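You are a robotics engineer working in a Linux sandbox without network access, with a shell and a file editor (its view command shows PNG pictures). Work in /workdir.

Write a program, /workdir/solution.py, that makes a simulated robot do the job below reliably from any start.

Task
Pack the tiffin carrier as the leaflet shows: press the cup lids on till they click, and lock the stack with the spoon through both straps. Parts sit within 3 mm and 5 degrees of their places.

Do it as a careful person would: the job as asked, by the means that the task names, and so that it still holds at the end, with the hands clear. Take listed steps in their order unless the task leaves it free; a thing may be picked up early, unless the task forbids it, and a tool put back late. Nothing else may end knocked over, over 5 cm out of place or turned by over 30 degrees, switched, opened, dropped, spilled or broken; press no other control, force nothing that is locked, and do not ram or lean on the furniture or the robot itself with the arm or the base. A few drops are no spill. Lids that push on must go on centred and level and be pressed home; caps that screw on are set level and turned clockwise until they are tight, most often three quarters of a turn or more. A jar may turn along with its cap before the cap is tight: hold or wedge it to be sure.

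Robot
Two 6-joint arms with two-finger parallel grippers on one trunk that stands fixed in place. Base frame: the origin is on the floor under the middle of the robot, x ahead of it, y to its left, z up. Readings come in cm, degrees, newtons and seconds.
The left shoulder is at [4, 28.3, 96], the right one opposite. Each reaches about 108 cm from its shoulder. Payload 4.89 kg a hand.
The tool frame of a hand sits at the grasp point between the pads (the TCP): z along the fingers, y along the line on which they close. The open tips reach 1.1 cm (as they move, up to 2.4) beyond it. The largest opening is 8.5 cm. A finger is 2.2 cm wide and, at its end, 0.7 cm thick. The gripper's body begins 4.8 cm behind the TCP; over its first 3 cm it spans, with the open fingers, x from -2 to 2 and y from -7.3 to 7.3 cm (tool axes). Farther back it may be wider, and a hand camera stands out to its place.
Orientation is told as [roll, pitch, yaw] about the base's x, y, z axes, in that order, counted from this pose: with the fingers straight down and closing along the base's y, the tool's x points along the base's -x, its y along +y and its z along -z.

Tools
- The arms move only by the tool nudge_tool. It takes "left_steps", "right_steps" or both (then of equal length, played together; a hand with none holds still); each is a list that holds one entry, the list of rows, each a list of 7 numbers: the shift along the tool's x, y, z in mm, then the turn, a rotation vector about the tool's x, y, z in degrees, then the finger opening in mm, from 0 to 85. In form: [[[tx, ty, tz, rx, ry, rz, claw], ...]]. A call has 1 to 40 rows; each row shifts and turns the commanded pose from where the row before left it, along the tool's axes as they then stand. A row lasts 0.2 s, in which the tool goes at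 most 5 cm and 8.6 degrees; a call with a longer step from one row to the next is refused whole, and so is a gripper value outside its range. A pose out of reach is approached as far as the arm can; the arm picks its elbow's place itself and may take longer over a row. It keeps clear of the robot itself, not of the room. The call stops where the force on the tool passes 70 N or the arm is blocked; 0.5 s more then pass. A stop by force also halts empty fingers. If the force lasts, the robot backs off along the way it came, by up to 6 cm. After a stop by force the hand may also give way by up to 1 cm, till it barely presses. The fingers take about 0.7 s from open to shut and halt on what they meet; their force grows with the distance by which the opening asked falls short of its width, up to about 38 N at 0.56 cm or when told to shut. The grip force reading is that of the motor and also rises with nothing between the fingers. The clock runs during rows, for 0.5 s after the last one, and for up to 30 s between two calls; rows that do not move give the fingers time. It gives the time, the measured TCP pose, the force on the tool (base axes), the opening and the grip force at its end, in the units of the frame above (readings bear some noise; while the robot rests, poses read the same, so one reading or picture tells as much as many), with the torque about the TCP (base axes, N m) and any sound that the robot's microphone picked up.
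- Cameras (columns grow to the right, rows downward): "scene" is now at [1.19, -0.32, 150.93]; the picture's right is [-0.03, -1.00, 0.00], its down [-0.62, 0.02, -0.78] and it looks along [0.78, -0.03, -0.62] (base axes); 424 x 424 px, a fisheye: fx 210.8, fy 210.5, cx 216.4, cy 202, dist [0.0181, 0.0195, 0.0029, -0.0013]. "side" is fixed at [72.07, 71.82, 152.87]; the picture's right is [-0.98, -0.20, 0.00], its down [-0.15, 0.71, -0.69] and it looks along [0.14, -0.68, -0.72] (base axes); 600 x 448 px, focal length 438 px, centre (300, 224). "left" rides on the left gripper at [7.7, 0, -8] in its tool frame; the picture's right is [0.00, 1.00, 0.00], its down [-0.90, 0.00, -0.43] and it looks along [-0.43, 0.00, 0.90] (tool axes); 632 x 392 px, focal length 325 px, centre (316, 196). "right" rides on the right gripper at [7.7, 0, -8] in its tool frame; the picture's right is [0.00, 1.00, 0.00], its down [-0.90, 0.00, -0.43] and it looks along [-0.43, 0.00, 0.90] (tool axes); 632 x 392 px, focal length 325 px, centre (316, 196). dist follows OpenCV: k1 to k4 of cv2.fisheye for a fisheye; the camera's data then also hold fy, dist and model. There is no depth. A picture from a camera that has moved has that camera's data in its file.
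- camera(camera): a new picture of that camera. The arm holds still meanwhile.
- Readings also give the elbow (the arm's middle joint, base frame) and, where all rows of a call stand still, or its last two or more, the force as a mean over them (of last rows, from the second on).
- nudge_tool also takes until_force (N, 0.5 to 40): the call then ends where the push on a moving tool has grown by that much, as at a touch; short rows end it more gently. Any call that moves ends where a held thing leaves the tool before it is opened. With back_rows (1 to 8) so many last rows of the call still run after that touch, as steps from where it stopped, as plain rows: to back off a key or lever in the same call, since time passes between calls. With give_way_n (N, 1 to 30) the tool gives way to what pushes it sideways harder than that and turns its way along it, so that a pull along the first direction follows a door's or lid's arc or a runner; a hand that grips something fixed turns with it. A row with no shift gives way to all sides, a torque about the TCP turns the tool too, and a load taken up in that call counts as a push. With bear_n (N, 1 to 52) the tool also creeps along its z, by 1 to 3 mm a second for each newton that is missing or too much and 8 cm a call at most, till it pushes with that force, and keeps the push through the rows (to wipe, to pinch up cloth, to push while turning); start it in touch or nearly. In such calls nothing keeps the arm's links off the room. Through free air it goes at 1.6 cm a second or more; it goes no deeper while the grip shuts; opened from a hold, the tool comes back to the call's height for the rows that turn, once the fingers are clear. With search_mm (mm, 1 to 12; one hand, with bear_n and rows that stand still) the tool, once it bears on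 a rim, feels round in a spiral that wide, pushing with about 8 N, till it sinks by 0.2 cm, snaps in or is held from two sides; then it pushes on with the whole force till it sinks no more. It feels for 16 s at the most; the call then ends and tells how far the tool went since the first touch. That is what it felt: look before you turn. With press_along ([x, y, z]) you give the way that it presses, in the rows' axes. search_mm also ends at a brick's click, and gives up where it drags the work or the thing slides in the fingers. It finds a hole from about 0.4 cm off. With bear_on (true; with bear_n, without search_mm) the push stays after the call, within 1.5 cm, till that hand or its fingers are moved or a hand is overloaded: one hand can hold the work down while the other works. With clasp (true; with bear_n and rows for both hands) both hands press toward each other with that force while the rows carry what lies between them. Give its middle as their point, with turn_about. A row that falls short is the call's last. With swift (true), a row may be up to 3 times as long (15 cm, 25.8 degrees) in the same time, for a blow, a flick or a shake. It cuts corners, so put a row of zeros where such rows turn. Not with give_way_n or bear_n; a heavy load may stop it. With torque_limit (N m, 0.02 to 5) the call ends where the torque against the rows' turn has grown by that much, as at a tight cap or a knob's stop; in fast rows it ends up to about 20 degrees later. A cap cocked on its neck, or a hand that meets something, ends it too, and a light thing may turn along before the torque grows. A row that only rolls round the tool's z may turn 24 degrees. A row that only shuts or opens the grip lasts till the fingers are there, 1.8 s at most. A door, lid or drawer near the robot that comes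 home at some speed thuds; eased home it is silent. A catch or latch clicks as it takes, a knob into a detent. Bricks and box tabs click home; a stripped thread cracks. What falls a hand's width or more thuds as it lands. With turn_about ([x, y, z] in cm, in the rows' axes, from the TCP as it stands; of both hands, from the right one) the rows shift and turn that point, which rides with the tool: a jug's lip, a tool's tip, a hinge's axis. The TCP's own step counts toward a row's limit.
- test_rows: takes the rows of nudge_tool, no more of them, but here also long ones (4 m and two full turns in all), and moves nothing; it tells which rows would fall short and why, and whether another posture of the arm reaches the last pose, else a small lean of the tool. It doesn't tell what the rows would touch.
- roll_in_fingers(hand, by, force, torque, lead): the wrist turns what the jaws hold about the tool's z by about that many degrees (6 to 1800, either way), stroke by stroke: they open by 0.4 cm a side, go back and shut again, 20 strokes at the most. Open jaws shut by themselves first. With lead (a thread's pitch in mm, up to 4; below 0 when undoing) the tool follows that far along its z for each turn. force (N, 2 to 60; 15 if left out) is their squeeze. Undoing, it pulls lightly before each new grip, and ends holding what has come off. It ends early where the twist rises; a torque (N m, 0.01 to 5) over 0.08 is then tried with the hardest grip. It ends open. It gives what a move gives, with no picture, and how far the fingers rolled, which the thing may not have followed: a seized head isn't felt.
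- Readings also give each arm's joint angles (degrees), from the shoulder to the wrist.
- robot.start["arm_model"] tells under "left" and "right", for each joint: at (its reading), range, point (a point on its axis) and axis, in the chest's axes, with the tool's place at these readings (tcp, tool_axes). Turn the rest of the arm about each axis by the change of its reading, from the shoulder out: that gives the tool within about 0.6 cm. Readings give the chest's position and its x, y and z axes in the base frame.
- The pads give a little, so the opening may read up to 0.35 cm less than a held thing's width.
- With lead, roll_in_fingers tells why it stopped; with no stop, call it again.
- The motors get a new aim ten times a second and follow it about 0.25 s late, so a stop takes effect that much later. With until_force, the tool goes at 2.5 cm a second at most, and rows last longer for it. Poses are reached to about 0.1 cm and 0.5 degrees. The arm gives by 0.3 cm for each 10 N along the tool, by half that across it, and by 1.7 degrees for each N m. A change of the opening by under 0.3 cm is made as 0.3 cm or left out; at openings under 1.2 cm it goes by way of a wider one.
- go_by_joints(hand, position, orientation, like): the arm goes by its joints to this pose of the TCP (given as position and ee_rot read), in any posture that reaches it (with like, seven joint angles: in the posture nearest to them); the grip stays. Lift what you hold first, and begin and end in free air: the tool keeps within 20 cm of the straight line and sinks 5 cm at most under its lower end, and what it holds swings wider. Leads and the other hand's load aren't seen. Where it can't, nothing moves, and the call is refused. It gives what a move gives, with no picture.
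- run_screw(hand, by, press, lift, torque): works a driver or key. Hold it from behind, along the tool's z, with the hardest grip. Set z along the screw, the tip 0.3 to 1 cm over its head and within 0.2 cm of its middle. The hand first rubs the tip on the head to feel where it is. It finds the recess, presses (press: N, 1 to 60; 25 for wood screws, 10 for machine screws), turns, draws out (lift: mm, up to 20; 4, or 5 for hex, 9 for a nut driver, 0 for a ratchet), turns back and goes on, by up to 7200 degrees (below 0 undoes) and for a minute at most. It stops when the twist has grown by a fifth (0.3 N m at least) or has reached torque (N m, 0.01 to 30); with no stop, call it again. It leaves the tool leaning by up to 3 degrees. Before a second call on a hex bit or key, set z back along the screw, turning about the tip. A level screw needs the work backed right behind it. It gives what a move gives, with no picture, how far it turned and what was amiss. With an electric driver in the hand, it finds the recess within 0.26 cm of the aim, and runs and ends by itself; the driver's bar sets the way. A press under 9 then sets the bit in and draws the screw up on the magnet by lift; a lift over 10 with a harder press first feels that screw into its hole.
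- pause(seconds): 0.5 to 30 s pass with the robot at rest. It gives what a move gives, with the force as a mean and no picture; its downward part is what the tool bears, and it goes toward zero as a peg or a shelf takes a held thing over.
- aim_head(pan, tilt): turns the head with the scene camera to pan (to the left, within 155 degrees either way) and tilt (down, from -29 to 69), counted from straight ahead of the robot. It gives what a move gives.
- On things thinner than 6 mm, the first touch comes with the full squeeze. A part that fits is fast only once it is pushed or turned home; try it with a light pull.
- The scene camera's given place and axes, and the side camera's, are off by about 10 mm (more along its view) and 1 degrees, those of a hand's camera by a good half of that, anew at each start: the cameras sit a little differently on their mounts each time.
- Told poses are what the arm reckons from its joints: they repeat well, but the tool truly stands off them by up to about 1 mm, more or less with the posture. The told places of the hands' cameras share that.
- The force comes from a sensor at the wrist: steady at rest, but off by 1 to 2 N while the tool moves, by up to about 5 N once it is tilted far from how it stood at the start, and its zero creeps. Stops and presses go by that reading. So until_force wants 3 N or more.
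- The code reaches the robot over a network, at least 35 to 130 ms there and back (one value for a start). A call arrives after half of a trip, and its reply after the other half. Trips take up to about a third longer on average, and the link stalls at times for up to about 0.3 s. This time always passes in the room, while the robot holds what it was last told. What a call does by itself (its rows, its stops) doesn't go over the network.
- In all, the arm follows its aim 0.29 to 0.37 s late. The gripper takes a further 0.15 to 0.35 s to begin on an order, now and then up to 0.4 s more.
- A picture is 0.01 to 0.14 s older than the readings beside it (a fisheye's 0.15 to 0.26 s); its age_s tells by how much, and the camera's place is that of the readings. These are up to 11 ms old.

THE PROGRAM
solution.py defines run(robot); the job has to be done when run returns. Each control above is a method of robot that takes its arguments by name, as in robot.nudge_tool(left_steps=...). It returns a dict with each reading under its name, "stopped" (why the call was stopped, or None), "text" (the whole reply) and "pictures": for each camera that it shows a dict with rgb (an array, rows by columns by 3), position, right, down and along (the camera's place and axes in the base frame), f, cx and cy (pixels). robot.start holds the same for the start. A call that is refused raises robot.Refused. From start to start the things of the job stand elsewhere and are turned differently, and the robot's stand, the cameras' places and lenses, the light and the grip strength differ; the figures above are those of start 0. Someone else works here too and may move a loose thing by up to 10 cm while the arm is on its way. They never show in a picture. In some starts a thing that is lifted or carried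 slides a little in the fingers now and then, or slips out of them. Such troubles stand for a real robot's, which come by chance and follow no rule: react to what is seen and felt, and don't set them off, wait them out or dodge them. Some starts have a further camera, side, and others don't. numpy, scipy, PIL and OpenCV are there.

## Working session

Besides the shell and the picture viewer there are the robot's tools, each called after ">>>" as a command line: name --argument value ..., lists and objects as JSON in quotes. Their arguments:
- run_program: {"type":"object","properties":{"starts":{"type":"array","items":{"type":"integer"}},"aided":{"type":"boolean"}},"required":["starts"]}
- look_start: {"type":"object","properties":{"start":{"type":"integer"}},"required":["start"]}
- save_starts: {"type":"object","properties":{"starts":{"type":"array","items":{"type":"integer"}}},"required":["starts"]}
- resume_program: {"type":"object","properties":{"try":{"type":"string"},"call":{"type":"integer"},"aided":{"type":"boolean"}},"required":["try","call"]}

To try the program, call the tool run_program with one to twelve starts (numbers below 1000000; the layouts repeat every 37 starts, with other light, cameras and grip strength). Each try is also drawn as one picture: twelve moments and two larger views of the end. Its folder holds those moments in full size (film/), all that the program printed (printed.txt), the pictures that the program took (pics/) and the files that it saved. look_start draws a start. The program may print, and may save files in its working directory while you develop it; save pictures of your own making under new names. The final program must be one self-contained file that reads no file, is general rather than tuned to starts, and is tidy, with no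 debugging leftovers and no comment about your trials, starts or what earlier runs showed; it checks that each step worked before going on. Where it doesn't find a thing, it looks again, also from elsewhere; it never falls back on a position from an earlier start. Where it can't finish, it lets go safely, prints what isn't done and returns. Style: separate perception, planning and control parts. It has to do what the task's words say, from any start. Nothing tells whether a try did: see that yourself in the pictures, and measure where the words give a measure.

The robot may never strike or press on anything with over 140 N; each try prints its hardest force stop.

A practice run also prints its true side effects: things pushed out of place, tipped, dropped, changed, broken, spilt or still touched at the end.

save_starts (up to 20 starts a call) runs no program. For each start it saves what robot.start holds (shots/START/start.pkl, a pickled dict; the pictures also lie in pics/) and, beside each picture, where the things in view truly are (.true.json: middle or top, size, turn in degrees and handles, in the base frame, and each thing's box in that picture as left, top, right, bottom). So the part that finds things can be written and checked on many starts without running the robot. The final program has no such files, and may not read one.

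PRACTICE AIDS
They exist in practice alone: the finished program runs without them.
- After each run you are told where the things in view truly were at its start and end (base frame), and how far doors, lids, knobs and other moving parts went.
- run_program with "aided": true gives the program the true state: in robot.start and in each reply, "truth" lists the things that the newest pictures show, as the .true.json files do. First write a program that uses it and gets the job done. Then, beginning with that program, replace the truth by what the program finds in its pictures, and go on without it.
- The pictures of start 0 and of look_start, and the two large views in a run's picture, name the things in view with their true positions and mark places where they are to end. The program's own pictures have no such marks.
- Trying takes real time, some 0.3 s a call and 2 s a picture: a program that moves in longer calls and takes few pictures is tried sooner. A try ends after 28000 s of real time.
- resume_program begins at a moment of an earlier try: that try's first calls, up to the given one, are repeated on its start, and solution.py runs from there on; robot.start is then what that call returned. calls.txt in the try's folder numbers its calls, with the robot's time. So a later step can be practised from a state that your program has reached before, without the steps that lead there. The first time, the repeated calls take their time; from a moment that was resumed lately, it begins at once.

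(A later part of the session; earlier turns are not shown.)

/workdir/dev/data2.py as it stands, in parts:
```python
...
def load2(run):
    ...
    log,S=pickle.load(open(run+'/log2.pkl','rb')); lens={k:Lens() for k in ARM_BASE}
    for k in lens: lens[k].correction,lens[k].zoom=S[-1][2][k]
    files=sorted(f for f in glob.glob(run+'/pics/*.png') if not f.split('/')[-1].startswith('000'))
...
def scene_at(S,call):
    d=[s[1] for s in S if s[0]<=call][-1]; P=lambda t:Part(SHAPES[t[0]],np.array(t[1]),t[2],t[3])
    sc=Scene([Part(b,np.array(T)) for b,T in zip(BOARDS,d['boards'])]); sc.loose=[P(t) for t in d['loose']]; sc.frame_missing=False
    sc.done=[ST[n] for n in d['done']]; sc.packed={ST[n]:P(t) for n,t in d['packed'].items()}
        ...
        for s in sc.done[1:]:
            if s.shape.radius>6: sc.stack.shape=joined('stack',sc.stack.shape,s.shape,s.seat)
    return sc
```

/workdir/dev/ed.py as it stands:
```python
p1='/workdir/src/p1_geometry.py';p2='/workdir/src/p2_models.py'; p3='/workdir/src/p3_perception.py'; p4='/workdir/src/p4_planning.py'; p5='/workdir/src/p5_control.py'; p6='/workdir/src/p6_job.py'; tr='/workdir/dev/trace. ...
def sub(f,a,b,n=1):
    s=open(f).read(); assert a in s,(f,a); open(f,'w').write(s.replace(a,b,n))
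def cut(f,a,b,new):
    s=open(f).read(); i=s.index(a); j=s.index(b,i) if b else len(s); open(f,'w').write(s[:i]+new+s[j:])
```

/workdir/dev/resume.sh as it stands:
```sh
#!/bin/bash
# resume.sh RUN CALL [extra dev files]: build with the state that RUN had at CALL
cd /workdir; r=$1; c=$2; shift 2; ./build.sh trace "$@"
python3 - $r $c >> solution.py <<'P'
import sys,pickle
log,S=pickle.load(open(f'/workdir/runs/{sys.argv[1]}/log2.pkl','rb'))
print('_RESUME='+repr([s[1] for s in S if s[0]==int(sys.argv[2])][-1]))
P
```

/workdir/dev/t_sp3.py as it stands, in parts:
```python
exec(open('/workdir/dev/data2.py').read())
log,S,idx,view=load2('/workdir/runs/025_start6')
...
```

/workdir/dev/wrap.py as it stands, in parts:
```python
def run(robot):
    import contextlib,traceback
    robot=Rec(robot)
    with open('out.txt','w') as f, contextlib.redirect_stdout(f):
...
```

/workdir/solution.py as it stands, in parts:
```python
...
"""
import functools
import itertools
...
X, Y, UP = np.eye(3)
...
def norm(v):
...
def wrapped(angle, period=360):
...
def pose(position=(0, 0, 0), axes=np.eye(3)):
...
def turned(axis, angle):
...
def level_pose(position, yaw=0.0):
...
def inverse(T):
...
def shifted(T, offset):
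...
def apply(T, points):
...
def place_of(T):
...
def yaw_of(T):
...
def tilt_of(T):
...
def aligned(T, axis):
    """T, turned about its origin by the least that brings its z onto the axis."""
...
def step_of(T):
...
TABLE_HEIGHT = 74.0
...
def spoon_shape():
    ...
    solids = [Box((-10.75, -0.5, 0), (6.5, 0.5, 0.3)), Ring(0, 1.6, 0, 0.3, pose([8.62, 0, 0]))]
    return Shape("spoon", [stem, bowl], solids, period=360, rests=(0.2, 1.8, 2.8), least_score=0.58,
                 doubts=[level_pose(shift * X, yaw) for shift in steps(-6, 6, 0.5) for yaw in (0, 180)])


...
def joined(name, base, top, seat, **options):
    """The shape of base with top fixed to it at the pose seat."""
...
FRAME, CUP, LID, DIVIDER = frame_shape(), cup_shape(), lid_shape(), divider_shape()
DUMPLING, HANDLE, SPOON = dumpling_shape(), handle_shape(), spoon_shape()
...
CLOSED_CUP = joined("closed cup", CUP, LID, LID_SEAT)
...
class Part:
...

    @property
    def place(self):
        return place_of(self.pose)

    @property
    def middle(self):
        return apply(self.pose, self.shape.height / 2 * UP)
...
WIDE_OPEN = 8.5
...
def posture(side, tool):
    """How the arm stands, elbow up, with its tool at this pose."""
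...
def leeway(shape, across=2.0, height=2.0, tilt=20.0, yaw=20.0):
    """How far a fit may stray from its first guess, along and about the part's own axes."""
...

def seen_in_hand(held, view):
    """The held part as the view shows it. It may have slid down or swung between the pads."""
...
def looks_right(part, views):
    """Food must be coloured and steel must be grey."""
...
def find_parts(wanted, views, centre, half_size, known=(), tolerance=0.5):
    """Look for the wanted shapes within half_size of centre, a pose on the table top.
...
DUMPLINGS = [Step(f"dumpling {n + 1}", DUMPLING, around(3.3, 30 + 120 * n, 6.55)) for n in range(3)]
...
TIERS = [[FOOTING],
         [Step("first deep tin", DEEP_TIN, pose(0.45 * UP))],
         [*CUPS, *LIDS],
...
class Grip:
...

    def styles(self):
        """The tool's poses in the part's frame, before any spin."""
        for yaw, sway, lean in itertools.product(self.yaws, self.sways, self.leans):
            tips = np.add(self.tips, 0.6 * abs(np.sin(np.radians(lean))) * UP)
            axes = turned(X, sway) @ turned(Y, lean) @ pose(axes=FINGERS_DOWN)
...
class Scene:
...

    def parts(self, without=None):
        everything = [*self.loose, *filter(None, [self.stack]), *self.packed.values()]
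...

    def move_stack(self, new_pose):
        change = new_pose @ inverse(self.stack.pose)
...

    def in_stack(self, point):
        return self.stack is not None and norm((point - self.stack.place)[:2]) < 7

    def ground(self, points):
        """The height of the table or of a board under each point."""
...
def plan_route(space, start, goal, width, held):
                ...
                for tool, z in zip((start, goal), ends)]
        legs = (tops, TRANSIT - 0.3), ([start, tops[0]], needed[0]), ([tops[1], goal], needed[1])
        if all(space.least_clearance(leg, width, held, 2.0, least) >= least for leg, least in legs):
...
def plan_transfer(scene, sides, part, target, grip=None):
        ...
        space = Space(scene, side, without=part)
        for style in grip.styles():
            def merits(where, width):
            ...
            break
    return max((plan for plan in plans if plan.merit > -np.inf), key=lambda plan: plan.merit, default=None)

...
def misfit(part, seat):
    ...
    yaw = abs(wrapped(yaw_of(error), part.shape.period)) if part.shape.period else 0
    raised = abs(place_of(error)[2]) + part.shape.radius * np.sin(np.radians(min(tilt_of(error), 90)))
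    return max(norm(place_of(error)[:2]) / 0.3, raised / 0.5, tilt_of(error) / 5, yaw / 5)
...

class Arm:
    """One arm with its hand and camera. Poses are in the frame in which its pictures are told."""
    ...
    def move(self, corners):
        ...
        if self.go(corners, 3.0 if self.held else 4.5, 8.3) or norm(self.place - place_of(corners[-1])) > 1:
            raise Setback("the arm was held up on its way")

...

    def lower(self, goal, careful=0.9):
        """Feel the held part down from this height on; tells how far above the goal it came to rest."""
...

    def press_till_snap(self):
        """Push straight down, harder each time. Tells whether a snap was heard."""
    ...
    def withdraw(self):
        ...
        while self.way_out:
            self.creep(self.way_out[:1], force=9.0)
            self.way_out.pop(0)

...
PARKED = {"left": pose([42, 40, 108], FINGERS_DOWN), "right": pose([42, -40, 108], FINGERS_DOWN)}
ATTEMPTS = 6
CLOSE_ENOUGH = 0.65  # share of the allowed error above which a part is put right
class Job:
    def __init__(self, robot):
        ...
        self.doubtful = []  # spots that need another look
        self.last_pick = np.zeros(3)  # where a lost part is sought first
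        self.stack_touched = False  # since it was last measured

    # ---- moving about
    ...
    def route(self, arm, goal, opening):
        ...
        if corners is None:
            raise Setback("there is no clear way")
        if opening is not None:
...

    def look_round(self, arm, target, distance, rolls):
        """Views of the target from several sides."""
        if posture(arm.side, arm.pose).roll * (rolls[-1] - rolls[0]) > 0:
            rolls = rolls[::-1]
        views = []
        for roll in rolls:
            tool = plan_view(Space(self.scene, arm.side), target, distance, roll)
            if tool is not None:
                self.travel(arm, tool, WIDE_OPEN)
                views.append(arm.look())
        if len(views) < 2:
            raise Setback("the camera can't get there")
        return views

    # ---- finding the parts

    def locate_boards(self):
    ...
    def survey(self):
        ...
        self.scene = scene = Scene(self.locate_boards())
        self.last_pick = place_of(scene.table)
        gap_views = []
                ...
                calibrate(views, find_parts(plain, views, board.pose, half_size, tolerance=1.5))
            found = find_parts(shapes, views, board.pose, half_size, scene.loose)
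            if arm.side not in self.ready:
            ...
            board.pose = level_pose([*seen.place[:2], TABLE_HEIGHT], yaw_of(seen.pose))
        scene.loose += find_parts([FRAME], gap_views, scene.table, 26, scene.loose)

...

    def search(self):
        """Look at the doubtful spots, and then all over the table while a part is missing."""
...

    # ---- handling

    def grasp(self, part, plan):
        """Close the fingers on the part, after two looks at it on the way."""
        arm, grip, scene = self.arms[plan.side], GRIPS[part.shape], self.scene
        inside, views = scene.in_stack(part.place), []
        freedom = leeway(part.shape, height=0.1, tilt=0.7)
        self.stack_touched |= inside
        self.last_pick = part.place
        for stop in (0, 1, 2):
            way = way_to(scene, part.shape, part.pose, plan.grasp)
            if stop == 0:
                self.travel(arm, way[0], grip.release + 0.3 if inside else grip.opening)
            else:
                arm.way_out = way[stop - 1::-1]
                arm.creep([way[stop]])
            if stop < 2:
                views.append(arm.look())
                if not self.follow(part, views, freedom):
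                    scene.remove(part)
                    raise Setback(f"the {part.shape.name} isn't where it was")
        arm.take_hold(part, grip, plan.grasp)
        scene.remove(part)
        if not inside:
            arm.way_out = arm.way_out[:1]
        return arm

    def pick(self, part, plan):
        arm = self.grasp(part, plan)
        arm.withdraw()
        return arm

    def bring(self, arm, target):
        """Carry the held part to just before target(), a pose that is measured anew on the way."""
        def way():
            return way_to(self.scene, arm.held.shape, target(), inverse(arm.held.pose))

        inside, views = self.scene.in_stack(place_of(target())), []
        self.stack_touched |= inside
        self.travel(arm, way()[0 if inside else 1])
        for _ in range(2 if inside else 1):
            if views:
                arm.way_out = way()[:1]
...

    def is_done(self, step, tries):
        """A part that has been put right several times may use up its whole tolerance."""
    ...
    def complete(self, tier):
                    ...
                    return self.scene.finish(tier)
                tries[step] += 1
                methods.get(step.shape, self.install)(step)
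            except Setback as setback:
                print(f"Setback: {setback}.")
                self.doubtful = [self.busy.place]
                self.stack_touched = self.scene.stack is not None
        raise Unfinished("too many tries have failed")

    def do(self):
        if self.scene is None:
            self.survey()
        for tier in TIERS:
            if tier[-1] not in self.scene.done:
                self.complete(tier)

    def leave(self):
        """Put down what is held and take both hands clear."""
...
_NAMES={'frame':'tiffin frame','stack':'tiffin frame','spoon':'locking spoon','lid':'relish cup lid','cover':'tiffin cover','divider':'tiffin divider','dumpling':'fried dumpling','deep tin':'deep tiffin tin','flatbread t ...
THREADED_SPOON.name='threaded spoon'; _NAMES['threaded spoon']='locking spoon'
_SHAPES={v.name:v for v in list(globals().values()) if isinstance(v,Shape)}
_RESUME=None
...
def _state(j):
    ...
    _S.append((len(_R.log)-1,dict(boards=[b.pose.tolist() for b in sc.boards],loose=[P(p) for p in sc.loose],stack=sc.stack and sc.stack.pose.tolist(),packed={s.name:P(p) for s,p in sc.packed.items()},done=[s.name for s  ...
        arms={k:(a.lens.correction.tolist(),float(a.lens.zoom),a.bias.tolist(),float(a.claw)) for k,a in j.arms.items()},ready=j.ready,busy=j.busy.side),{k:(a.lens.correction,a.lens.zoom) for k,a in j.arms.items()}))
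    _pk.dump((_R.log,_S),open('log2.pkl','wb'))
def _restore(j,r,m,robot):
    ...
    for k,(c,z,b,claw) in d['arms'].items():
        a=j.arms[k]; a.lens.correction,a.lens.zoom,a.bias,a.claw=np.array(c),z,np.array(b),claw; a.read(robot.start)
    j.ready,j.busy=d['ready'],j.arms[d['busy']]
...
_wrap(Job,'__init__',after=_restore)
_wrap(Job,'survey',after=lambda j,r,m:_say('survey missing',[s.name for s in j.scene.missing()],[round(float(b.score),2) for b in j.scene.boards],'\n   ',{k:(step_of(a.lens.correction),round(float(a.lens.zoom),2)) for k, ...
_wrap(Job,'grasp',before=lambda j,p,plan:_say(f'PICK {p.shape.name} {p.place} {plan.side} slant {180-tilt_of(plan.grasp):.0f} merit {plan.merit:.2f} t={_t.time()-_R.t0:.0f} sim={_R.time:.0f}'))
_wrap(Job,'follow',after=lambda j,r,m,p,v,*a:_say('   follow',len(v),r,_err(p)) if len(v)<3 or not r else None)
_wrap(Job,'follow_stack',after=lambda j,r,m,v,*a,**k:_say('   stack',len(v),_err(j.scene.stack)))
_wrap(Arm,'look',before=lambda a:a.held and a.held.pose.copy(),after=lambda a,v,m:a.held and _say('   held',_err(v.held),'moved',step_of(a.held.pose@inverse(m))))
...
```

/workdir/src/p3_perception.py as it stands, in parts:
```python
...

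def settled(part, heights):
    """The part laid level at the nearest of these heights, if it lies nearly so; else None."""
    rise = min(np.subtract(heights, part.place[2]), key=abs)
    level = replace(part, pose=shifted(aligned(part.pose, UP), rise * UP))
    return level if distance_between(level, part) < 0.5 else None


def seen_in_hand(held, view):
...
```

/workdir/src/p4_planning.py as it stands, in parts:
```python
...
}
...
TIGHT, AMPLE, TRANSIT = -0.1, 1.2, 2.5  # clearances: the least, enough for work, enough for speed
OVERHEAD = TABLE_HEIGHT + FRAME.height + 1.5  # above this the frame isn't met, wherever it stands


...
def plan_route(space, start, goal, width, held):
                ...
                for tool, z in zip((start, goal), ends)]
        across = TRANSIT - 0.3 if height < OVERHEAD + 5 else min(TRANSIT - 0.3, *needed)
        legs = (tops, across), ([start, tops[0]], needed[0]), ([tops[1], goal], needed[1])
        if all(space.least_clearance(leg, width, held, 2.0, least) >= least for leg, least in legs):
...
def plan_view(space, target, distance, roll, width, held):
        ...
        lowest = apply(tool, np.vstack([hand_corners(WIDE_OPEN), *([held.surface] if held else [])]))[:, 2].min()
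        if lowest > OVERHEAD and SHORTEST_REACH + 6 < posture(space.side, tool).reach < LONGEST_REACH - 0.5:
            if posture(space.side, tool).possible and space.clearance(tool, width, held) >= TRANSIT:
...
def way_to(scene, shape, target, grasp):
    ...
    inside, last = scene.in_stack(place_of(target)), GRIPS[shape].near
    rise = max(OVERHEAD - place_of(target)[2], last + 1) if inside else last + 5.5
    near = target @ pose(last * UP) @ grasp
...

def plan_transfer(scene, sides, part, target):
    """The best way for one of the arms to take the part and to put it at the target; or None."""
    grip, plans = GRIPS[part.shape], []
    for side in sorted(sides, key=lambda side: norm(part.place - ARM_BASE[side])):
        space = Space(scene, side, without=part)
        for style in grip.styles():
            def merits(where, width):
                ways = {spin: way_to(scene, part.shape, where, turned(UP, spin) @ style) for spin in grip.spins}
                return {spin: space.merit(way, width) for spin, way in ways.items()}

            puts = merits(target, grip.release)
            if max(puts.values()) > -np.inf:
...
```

```bash
cd /workdir; python3 - <<'E'
exec(open('/workdir/dev/ed.py').read())
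sub(p4,'''        across = TRANSIT - 0.3 if height < OVERHEAD + 5 else min(TRANSIT - 0.3, *needed)
        legs = (tops, across),''','''        legs = (tops, TRANSIT - 0.3),''')
sub(p4,'''OVERHEAD = TABLE_HEIGHT + FRAME.height + 1.5  # above this the frame isn't met, wherever it stands
''','')
sub(p4,"if lowest > OVERHEAD and","if lowest > space.scene.overhead and")
sub(p4,"max(OVERHEAD - place_of","max(scene.overhead - place_of")
sub(p4,'''    def parts(self, without=None):''','''    @property
    def overhead(self):
        """The height above which the carrier isn't met, wherever it stands."""
        return TABLE_HEIGHT + max(FRAME.height, self.stack.shape.height if self.stack else 0) + 1.5

    def parts(self, without=None):''')
sub(p4,'''    def ground(self, points):''','''    def rest_heights(self, part):
        """The heights at which the part can be taken to lie level if it looks nearly so."""
        if not self.in_stack(part.place):
            return np.add(TABLE_HEIGHT, part.shape.rests)
        return [self.seat_of(DUMPLINGS[0])[2, 3]] * (part.shape is DUMPLING)

    def ground(self, points):''')
cut(p3,'def settled','def seen_in_hand','''def settled(part, heights):
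    """The part laid level at one of these heights, if it lies nearly so; else None."""
    levels = [replace(part, pose=shifted(aligned(part.pose, UP), (z - part.place[2]) * UP)) for z in heights]
    return next((level for level in levels if distance_between(level, part) < 0.45), None)


''')
sub(p2,"rests=(0.2, 1.8, 2.8)","rests=(0.3, 1.9, 2.8)")
sub(p4,'''    def styles(self):
        """The tool's poses in the part's frame, before any spin."""''','''    def styles(self, higher):
        """The tool's poses in the part's frame, before any spin."""''')
sub(p4,"tips = np.add(self.tips, 0.6 * abs(np.sin(np.radians(lean))) * UP)","tips = np.add(self.tips, (higher + 0.6 * abs(np.sin(np.radians(lean)))) * UP)")
sub(p4,'''def plan_transfer(scene, sides, part, target):
    """The best way for one of the arms to take the part and to put it at the target; or None."""''','''def plan_transfer(scene, sides, part, target):
    """The best way for one of the arms to take the part and to put it at the target; or None."""
    for higher in (0, 0.2, 0.4):
        plans = transfers(scene, sides, part, target, higher)
        if plans:
            return max(plans, key=lambda plan: plan.merit)
    return None


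def transfers(scene, sides, part, target, higher):
    """The ways that can be gone with the part held this much higher than is best."""''')
sub(p4,"grip.styles():","grip.styles(higher):")
sub(p4,"    return max((plan for plan in plans if plan.merit > -np.inf), key=lambda plan: plan.merit, default=None)","    return [plan for plan in plans if plan.merit > -np.inf]")
sub(p4,"    raised = abs(place_of(error)[2]) + part.shape.radius * np.sin(np.radians(min(tilt_of(error), 90)))","    raised = abs(apply(error, part.shape.surface) - part.shape.surface)[:, 2].max()")

# ---------------- control
cut(p5,"    def lower(self","    def press_till_snap",'''    def lower(self, goal, rim=0.0):
        """Feel the held part down, with care at the height of a rim that it may catch on.

        Tells how far above the goal it came to rest.
        """
        def height():
            return self.place[2] - place_of(goal)[2]

        quick, slow, free = (5.0, 0.4), (4.0, 0.08), self.force[2]
        stages = [(height(), *quick), *([(rim + 0.4, *quick), (rim - 0.5, *slow)] if rim else []), (0.9, *quick),
                  (0.0, 3.0, 0.08) if self.held.shape is DUMPLING else (-0.5, *slow)]
        for level, force, stride in stages:
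            if level <= height():
                if self.feel([shifted(goal, level * UP)], force, stride) or self.force[2] > free + 1.5:
                    break
        return height()

''')
sub(p5,'''            self.creep(self.way_out[:1], force=9.0)
''','''            if place_of(self.way_out[0])[2] > self.place[2] - 0.5:
                self.creep(self.way_out[:1], force=9.0)
''')

# ---------------- job
sub(p6,"ATTEMPTS = 6","ATTEMPTS = 10")
sub(p6,'''        self.last_pick = np.zeros(3)  # where a lost part is sought first
        self.stack_touched = False  # since it was last measured
''','''        self.origin = None  # the pose from which a part was last picked up
        self.stack_views = []  # of the stack as it is now; none if it has been touched since
        self.stack_lost = False
''')
cut(p6,"    def look_round","    # ---- finding",'''    def look_round(self, arm, target, distance, rolls):
        """Views of the target from several sides."""
        if posture(arm.side, arm.pose).roll * (rolls[-1] - rolls[0]) > 0:
            rolls = rolls[::-1]
        opening, views = None if arm.held else WIDE_OPEN, []
        for roll in rolls:
            tool = plan_view(Space(self.scene, arm.side), target, distance, roll, opening or arm.width, arm.held)
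            if tool is not None:
                with contextlib.suppress(NoWay):
                    self.travel(arm, tool, opening)
                    views.append(arm.look())
        if len(views) < 2:
            raise NoWay("the camera can't get there")
        return views

''')
sub(p1,"import functools","import contextlib\nimport functools")
sub(p5,'''class Arm:''','''class NoWay(Setback):
    """The arm can't get to where it should go."""


class Arm:''')
sub(p5,'raise Setback("the arm was held up on its way")','raise NoWay("the arm was held up on its way")')
sub(p6,'raise Setback("there is no clear way")','raise NoWay("there is no clear way")')
sub(p6,"self.last_pick = place_of(scene.table)","self.origin = scene.table")
sub(p6,"board.pose, half_size, scene.loose)","board.pose, half_size, scene.parts())")
sub(p6,"scene.table, 26, scene.loose)","scene.table, 26, scene.parts())")
cut(p6,"    def search(self)","    # ---- handling",'''    def look_inside(self):
        """Look for the missing parts in the open top of the stack."""
        scene = self.scene
        floor = scene.stack.pose @ pose(place_of(scene.waiting()[0].seat)[2] * UP)
        known = [part for part in scene.parts() if part.shape in (CLOSED_CUP, *scene.missing())]
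        finds = find_parts(scene.missing(), self.stack_views, floor, 8, known, tolerance=3)
        scene.loose += [part for part in finds if scene.in_stack(part.place)]

    def search(self):
        """Look at the doubtful spots, and then all over the table while a part is missing."""
        scene = self.scene
        while self.doubtful:
            self.look_over(self.doubtful.pop(), 0)
        everywhere = [apply(scene.table, [x, y, 0]) for y in (-42, -22, 0, 22, 42) for x in (-7, 7)]
        everywhere.sort(key=lambda spot: norm(spot - place_of(self.origin)))
        for number, spot in enumerate([place_of(self.origin), *everywhere]):
            if scene.missing():
                with contextlib.suppress(NoWay):
                    self.look_over(spot, 3 * number)
            if scene.missing() and scene.stack and number == 0:
                self.look_inside()
        if scene.missing():
            raise Unfinished(f"the {scene.missing()[0].name} can't be found")

    def follow(self, part, views, freedom, slack=0.5):
        """Refine a part's pose from the views; tells whether they bear it out."""
        others = self.scene.parts(without=part)
        seen = fit(part, views, freedom, others, slack)
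        if seen.score < part.shape.least_score - 0.07 or part.shape is DUMPLING and not looks_right(seen, views):
            return False
        level = settled(seen, self.scene.rest_heights(seen))
        if level:
            seen = fit(level, views, leeway(part.shape, height=0.001, tilt=0.01), others, slack=0.2)
        part.pose, part.score = seen.pose, seen.score
        return True

    def measure_stack(self, views, yaw):
        """The stack as the views show it, turned by about this much at most."""
        stack = self.scene.stack
        seen = fit(stack, views, [1.0, 1.0, 0.3, 0.01, 0.01, yaw], self.scene.parts(without=stack))
        if seen.score < 0.33:
            self.stack_lost = True
            raise Setback("the carrier isn't where it was")
        return seen

    def find_stack(self):
        scene = self.scene
        views = self.look_round(self.busy, scene.stack.middle, 34, range(-140, 141, 70))
        finds = find_parts([scene.stack.shape], views, scene.stack.pose, 14, height=scene.stack.shape.height)
        if not finds:
            raise Setback("the carrier can't be found")
        scene.move_stack(finds[0])
        self.stack_lost = False

    def inspect(self):
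        """Measure the stack and what lies open in it."""
        scene = self.scene
        top = max((part.middle[2] for part in scene.packed.values()), default=scene.stack.middle[2])
        views = self.look_round(self.busy, np.append(scene.stack.place[:2], top), 26, (-115, 0, 115))
        scene.move_stack(self.measure_stack(views, yaw=10.0))
        for part in list(scene.packed.values()):
            if not self.follow(part, views, leeway(part.shape)):
                scene.remove(part)
        self.stack_views = views

    def take_stock(self):
        """Free the hands and make sure where everything is."""
        if self.stack_lost:
            self.find_stack()
        self.free_hands()
        if self.scene.stack and not self.stack_views:
            self.inspect()
        self.search()

''')
cut(p4,"    def move_stack","    def in_stack",'''    def move_stack(self, seen):
        """Stand the stack where it was seen, the same way round as before, with what lies in it."""
        old, yaw = self.stack.pose, yaw_of(self.stack.pose)
        self.stack.pose = level_pose([*seen.place[:2], TABLE_HEIGHT], yaw + wrapped(yaw_of(seen.pose) - yaw, 180))
        for part in self.packed.values():
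            part.pose = self.stack.pose @ inverse(old) @ part.pose

''')
cut(p6,"    def grasp(self","    def is_done",'''    def grasp(self, part, plan):
        """Close the fingers on the part, after two looks at it on the way."""
        arm, grip, scene = self.arms[plan.side], GRIPS[part.shape], self.scene
        inside, views = scene.in_stack(part.place), []
        freedom = leeway(part.shape, height=0.1, tilt=0.7)
        for stop in (0, 1, 2):
            way = way_to(scene, part.shape, part.pose, plan.grasp)
            if stop == 0:
                self.travel(arm, way[0], grip.release + 0.3 if inside else grip.opening)
            else:
                arm.way_out = way[stop - 1::-1]
                arm.creep([way[stop]])
            if stop < 2:
                views.append(arm.look())
                if not (self.follow(replace(part), views[-1:], freedom) and self.follow(part, views, freedom)):
                    scene.remove(part)
                    raise Setback(f"the {part.shape.name} isn't where it was")
        scene.remove(part)
        self.origin = part.pose
        arm.take_hold(part, grip, plan.grasp)
        if not inside:
            arm.way_out = arm.way_out[:1]
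        return arm

    def bring(self, arm, target):
        """Carry the held part to just before target(), a pose that is measured anew on the way."""
        def way():
            return way_to(self.scene, arm.held.shape, target(), inverse(arm.held.pose))

        inside, views = self.scene.in_stack(place_of(target())), []
        self.travel(arm, way()[0 if inside else 1])
        for _ in range(2 if inside else 1):
            if views:
                arm.way_out = way()[:1]
                arm.creep(way()[:2])
            views.append(arm.look())
            if inside:
                self.scene.move_stack(self.measure_stack(views, yaw=0.1))
        arm.way_out = way()[1::-1]

    def seat(self, arm, target):
        """Set the held part on its seat; where it comes to rest too high, try a little to the side."""
        def lowered(offset):
            goal = shifted(target @ inverse(arm.held.pose), self.scene.stack.pose[:3, :2] @ offset)
            return arm.lower(goal, seating.rim)

        seating, heights = SEATINGS.get(arm.held.shape, Seating([(0, 0)])), []
        for offset in seating.offsets:
            heights.append(lowered(offset))
            if heights[-1] < max(seating.too_high, min(heights[0] - 0.3, 0.8)):
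                return
            arm.creep([shifted(arm.pose, max(0.35, seating.rim + 0.8 - heights[-1]) * UP)])
            arm.look()
        if min(heights) > 0.8:
            raise Setback(f"the {arm.held.shape.name} won't go down")
        lowered(seating.offsets[np.argmin(heights)])

    def set_down(self, arm, spots):
        """Put the held part at the first of these poses that the hand can get to."""
        for spot in spots:
            turn = plan_turn(self.scene, arm.side, arm.held, spot)
            if turn is not None:
                target = spot @ turned(UP, turn)
                self.bring(arm, lambda: target)
                arm.lower(target @ inverse(arm.held.pose))
                self.scene.loose.append(arm.let_go())
                arm.withdraw()
                return
        raise Unfinished(f"there is no free place for the {arm.held.shape.name}")

    def free_hands(self):
        """Put a held part back where it came from, if it lay level on the table there, or else near by."""
        for arm in self.arms.values():
            arm.withdraw()
            if arm.held:
                fit_for_it = tilt_of(self.origin) < 1 and place_of(self.origin)[2] < TABLE_HEIGHT + 3
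                own = [self.origin] * (fit_for_it and not self.scene.in_stack(place_of(self.origin)))
                self.set_down(arm, own + free_spots(self.scene, arm.held, self.origin))

    def shift(self, part, wished):
        """Stand a part level on a free spot near the wished pose."""
        spots = free_spots(self.scene, part, wished)
        for number, spot in enumerate(spots):
            plan = plan_transfer(self.scene, self.ready, part, spot)
            if plan:
                return self.set_down(self.grasp(part, plan), spots[number:])
        self.scene.remove(part)
        self.origin = part.pose
        raise Setback(f"the hands can't get at the {part.shape.name}")

    def fetch(self, step, offset=np.eye(4)):
        """Bring a part for the step to just before its seat, or a pose off it. Gives the arm and that pose."""
        def target():
            return scene.seat_of(step) @ offset @ turned(UP, plan.turn)

        scene = self.scene
        for part in scene.candidates(step):
            plan = plan_transfer(scene, self.ready, part, scene.seat_of(step) @ offset)
            if plan:
                arm = self.grasp(part, plan)
                self.bring(arm, target)
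                return arm, target()
        part = scene.candidates(step)[0]
        self.shift(part, part.pose)
        raise Setback(f"the {part.shape.name} had to be put where it can be gripped")

    def thread(self, arm, seat):
        """Slide the held spoon home. Where its tip butts on a strap, draw back and aim it a little differently."""
        def at(short, aim):
            return [threading_pose(seat, arm.held, short, *aim)]

        good_aim = np.zeros(2)
        for before, beyond in STRAPS:
            if place_of(inverse(seat) @ arm.pose @ arm.held.pose)[0] > beyond:
                for aim in good_aim + AIMS:
                    arm.creep(at(before, aim))
                    arm.way_out = at(STRAPS[0][0] + 1, good_aim)
                    if not arm.feel(at(beyond, aim), 3.0, 0.07):
                        good_aim = aim
                        break
                else:
                    raise Setback("the spoon won't go through the straps")
        arm.creep(at(0, good_aim))

    # ---- the steps

    def set_up_frame(self, step):
        """Stand the frame at the front of the gap, with its straps to the left and to the right."""
        scene = self.scene
        wished = scene.table @ level_pose(-9 * X, -90)
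        self.shift(scene.candidates(step)[0], wished)
        scene.stack = Part(FRAME, level_pose([*scene.loose.pop().place[:2], TABLE_HEIGHT], yaw_of(wished)))
        scene.done.append(step)

    def install(self, step):
        arm, target = self.fetch(step)
        self.seat(arm, target)
        self.scene.packed[step] = arm.let_go()

    def close_cup(self, step):
        arm, target = self.fetch(step)
        arm.heard = ""
        self.seat(arm, target)
        if not arm.press_till_snap():
            raise Setback("the lid didn't click")
        self.scene.done.append(step)
        self.scene.packed[step.cup].shape = CLOSED_CUP
        arm.feel([shifted(arm.pose, 0.2 * UP)], 9.0, 0.1)  # so that the fingertips don't drag the cup
        arm.let_go()

    def lock(self, step):
        """Thread the spoon through both straps; one that is in them already is only slid home."""
        scene, spoon = self.scene, self.scene.candidates(step)[0]
        if spoon.place[2] > TABLE_HEIGHT + 10:
            plan = plan_transfer(scene, self.ready, spoon, scene.seat_of(step))
            if plan is None:
                raise Setback("the hands can't get at the spoon")
            arm = self.grasp(spoon, plan)
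            arm.way_out = [threading_pose(scene.seat_of(step), arm.held, STRAPS[0][0] + 1)]
        else:
            arm, target = self.fetch(step, pose((STRAPS[0][0] + 4) * X))
            arm.creep([target @ inverse(arm.held.pose)])
            self.measure_stack([arm.look()], yaw=0.1)
        self.thread(arm, scene.seat_of(step))
        arm.way_out = way_to(scene, SPOON, arm.pose @ arm.held.pose, inverse(arm.held.pose))[1::-1]
        scene.packed[step] = arm.let_go()

''')
sub(p6,'''                tries[step] += 1
''','''                tries[step] += 1
                self.stack_views = []
''')
sub(p6,'''                self.doubtful = [self.busy.place]
                self.stack_touched = self.scene.stack is not None
''','''                self.doubtful = [self.busy.place]
''')
cut(p6,"    def do(self)","    def leave",'''    def do(self):
        self.survey()
        for tier in TIERS:
            self.complete(tier)

''')
# ---------------- trace
sub(tr,"THREADED_SPOON.name='threaded spoon'; _NAMES['threaded spoon']='locking spoon'\n","")
sub(tr,"float(a.lens.zoom),a.bias","0,a.bias"); sub(tr,"(a.lens.correction,a.lens.zoom) for","(a.lens.correction,0) for")
sub(tr,"; sc.frame_missing=False","; j.origin=sc.table")
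sub(tr,"a.lens.correction,a.lens.zoom,a.bias,a.claw=np.array(c),z,","a.lens.correction,a.bias,a.claw=np.array(c),")
sub(tr,"{k:(step_of(a.lens.correction),round(float(a.lens.zoom),2)) for","{k:step_of(a.lens.correction) for")
sub(tr,"joined('stack',sc.stack.shape,s.shape,s.seat)","joined('stack',sc.stack.shape,s.shape,s.seat,period=180,rests=[0],doubts=FRAME.doubts,least_score=FRAME.least_score)")
sub(tr,"_wrap(Job,'follow_stack',after=lambda j,r,m,v,*a,**k:_say('   stack',len(v),_err(j.scene.stack)))","""_fit=fit
def fit(part,views,freedom,*a,**k):
    r=_fit(part,views,freedom,*a,**k)
    if list(freedom[:3])==[1,1,.3]: _say('   stack',len(views),_err(r))
    elif list(freedom[:3])==[2,2,.1] or (part.shape.name!='stack' and len(views)==3 and freedom[2]==2 and k=={} and len(a)==2): _RAW[0]=f'raw s{r.score:.2f} z {r.place[2]:.2f} t {tilt_of(r.pose):.1f}'
    return r
_RAW=['']
_wrap(Job,'find_stack',after=lambda j,r,m:_say('FOUND STACK',_err(j.scene.stack)))
_wrap(Arm,'feel',after=lambda a,r,m,c,f,s:s==.07 and _say('   thread hit',r,'short',(a.pose@inverse(c[0]))[:3,3]*0+(a.place-place_of(c[0])),'F',a.force))
_complete,_survey=Job.complete,Job.survey
Job.complete=lambda j,t:None if t[-1] in j.scene.done else _complete(j,t)
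Job.survey=lambda j:None if j.scene else _survey(j)""")
sub(tr,"_say('   follow',len(v),r,_err(p)) if len(v)<3 or not r else None","_say('   follow',len(v),r,_err(p),_RAW[0]) if len(v)==2 or not r else None")
sub(tr,"_wrap(Job,'survey',after=lambda j,r,m:_say(","_wrap(Job,'survey',after=lambda j,r,m:_RESUME or _say(")
sub('/workdir/dev/data2.py',"lens[k].correction,lens[k].zoom=S[-1][2][k]","lens[k].correction=S[-1][2][k][0]")
sub('/workdir/dev/data2.py',"joined('stack',sc.stack.shape,s.shape,s.seat)","joined('stack',sc.stack.shape,s.shape,s.seat,period=180,rests=[0],doubts=FRAME.doubts,least_score=FRAME.least_score)")
E
grep -n "stack_touched\|last_pick\|self.pick\|follow_stack" src/*; dev/resume.sh 022_start6 590; python3 -m pyflakes solution.py 2>/dev/null | head
```

```text
(no output)
```

```bash
cd /workdir; ls; wc -l src/*; ls runs 2>/dev/null | tail -5; cat build.sh; cat dev/resume.sh
```

```text
build.sh
dev
pics
runs
shots
solution.py
src
src_022
start0
tools_summ.py
  119 src/p1_geometry.py
  342 src/p2_models.py
  443 src/p3_perception.py
  395 src/p4_planning.py
  152 src/p5_control.py
  408 src/p6_job.py
 1859 total
022_start7
022_start8
023_start6
024_start6
025_start6
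#!/bin/bash
cd /workdir; cat src/p[1-6]*.py > solution.py; for f in "$@"; do cat dev/$f.py >> solution.py; done; python3 -c "import ast;ast.parse(open('solution.py').read())"
#!/bin/bash
# resume.sh RUN CALL [extra dev files]: build with the state that RUN had at CALL
cd /workdir; r=$1; c=$2; shift 2; ./build.sh trace "$@"
python3 - $r $c >> solution.py <<'P'
import sys,pickle
log,S=pickle.load(open(f'/workdir/runs/{sys.argv[1]}/log2.pkl','rb'))
print('_RESUME='+repr([s[1] for s in S if s[0]==int(sys.argv[2])][-1]))
P
```

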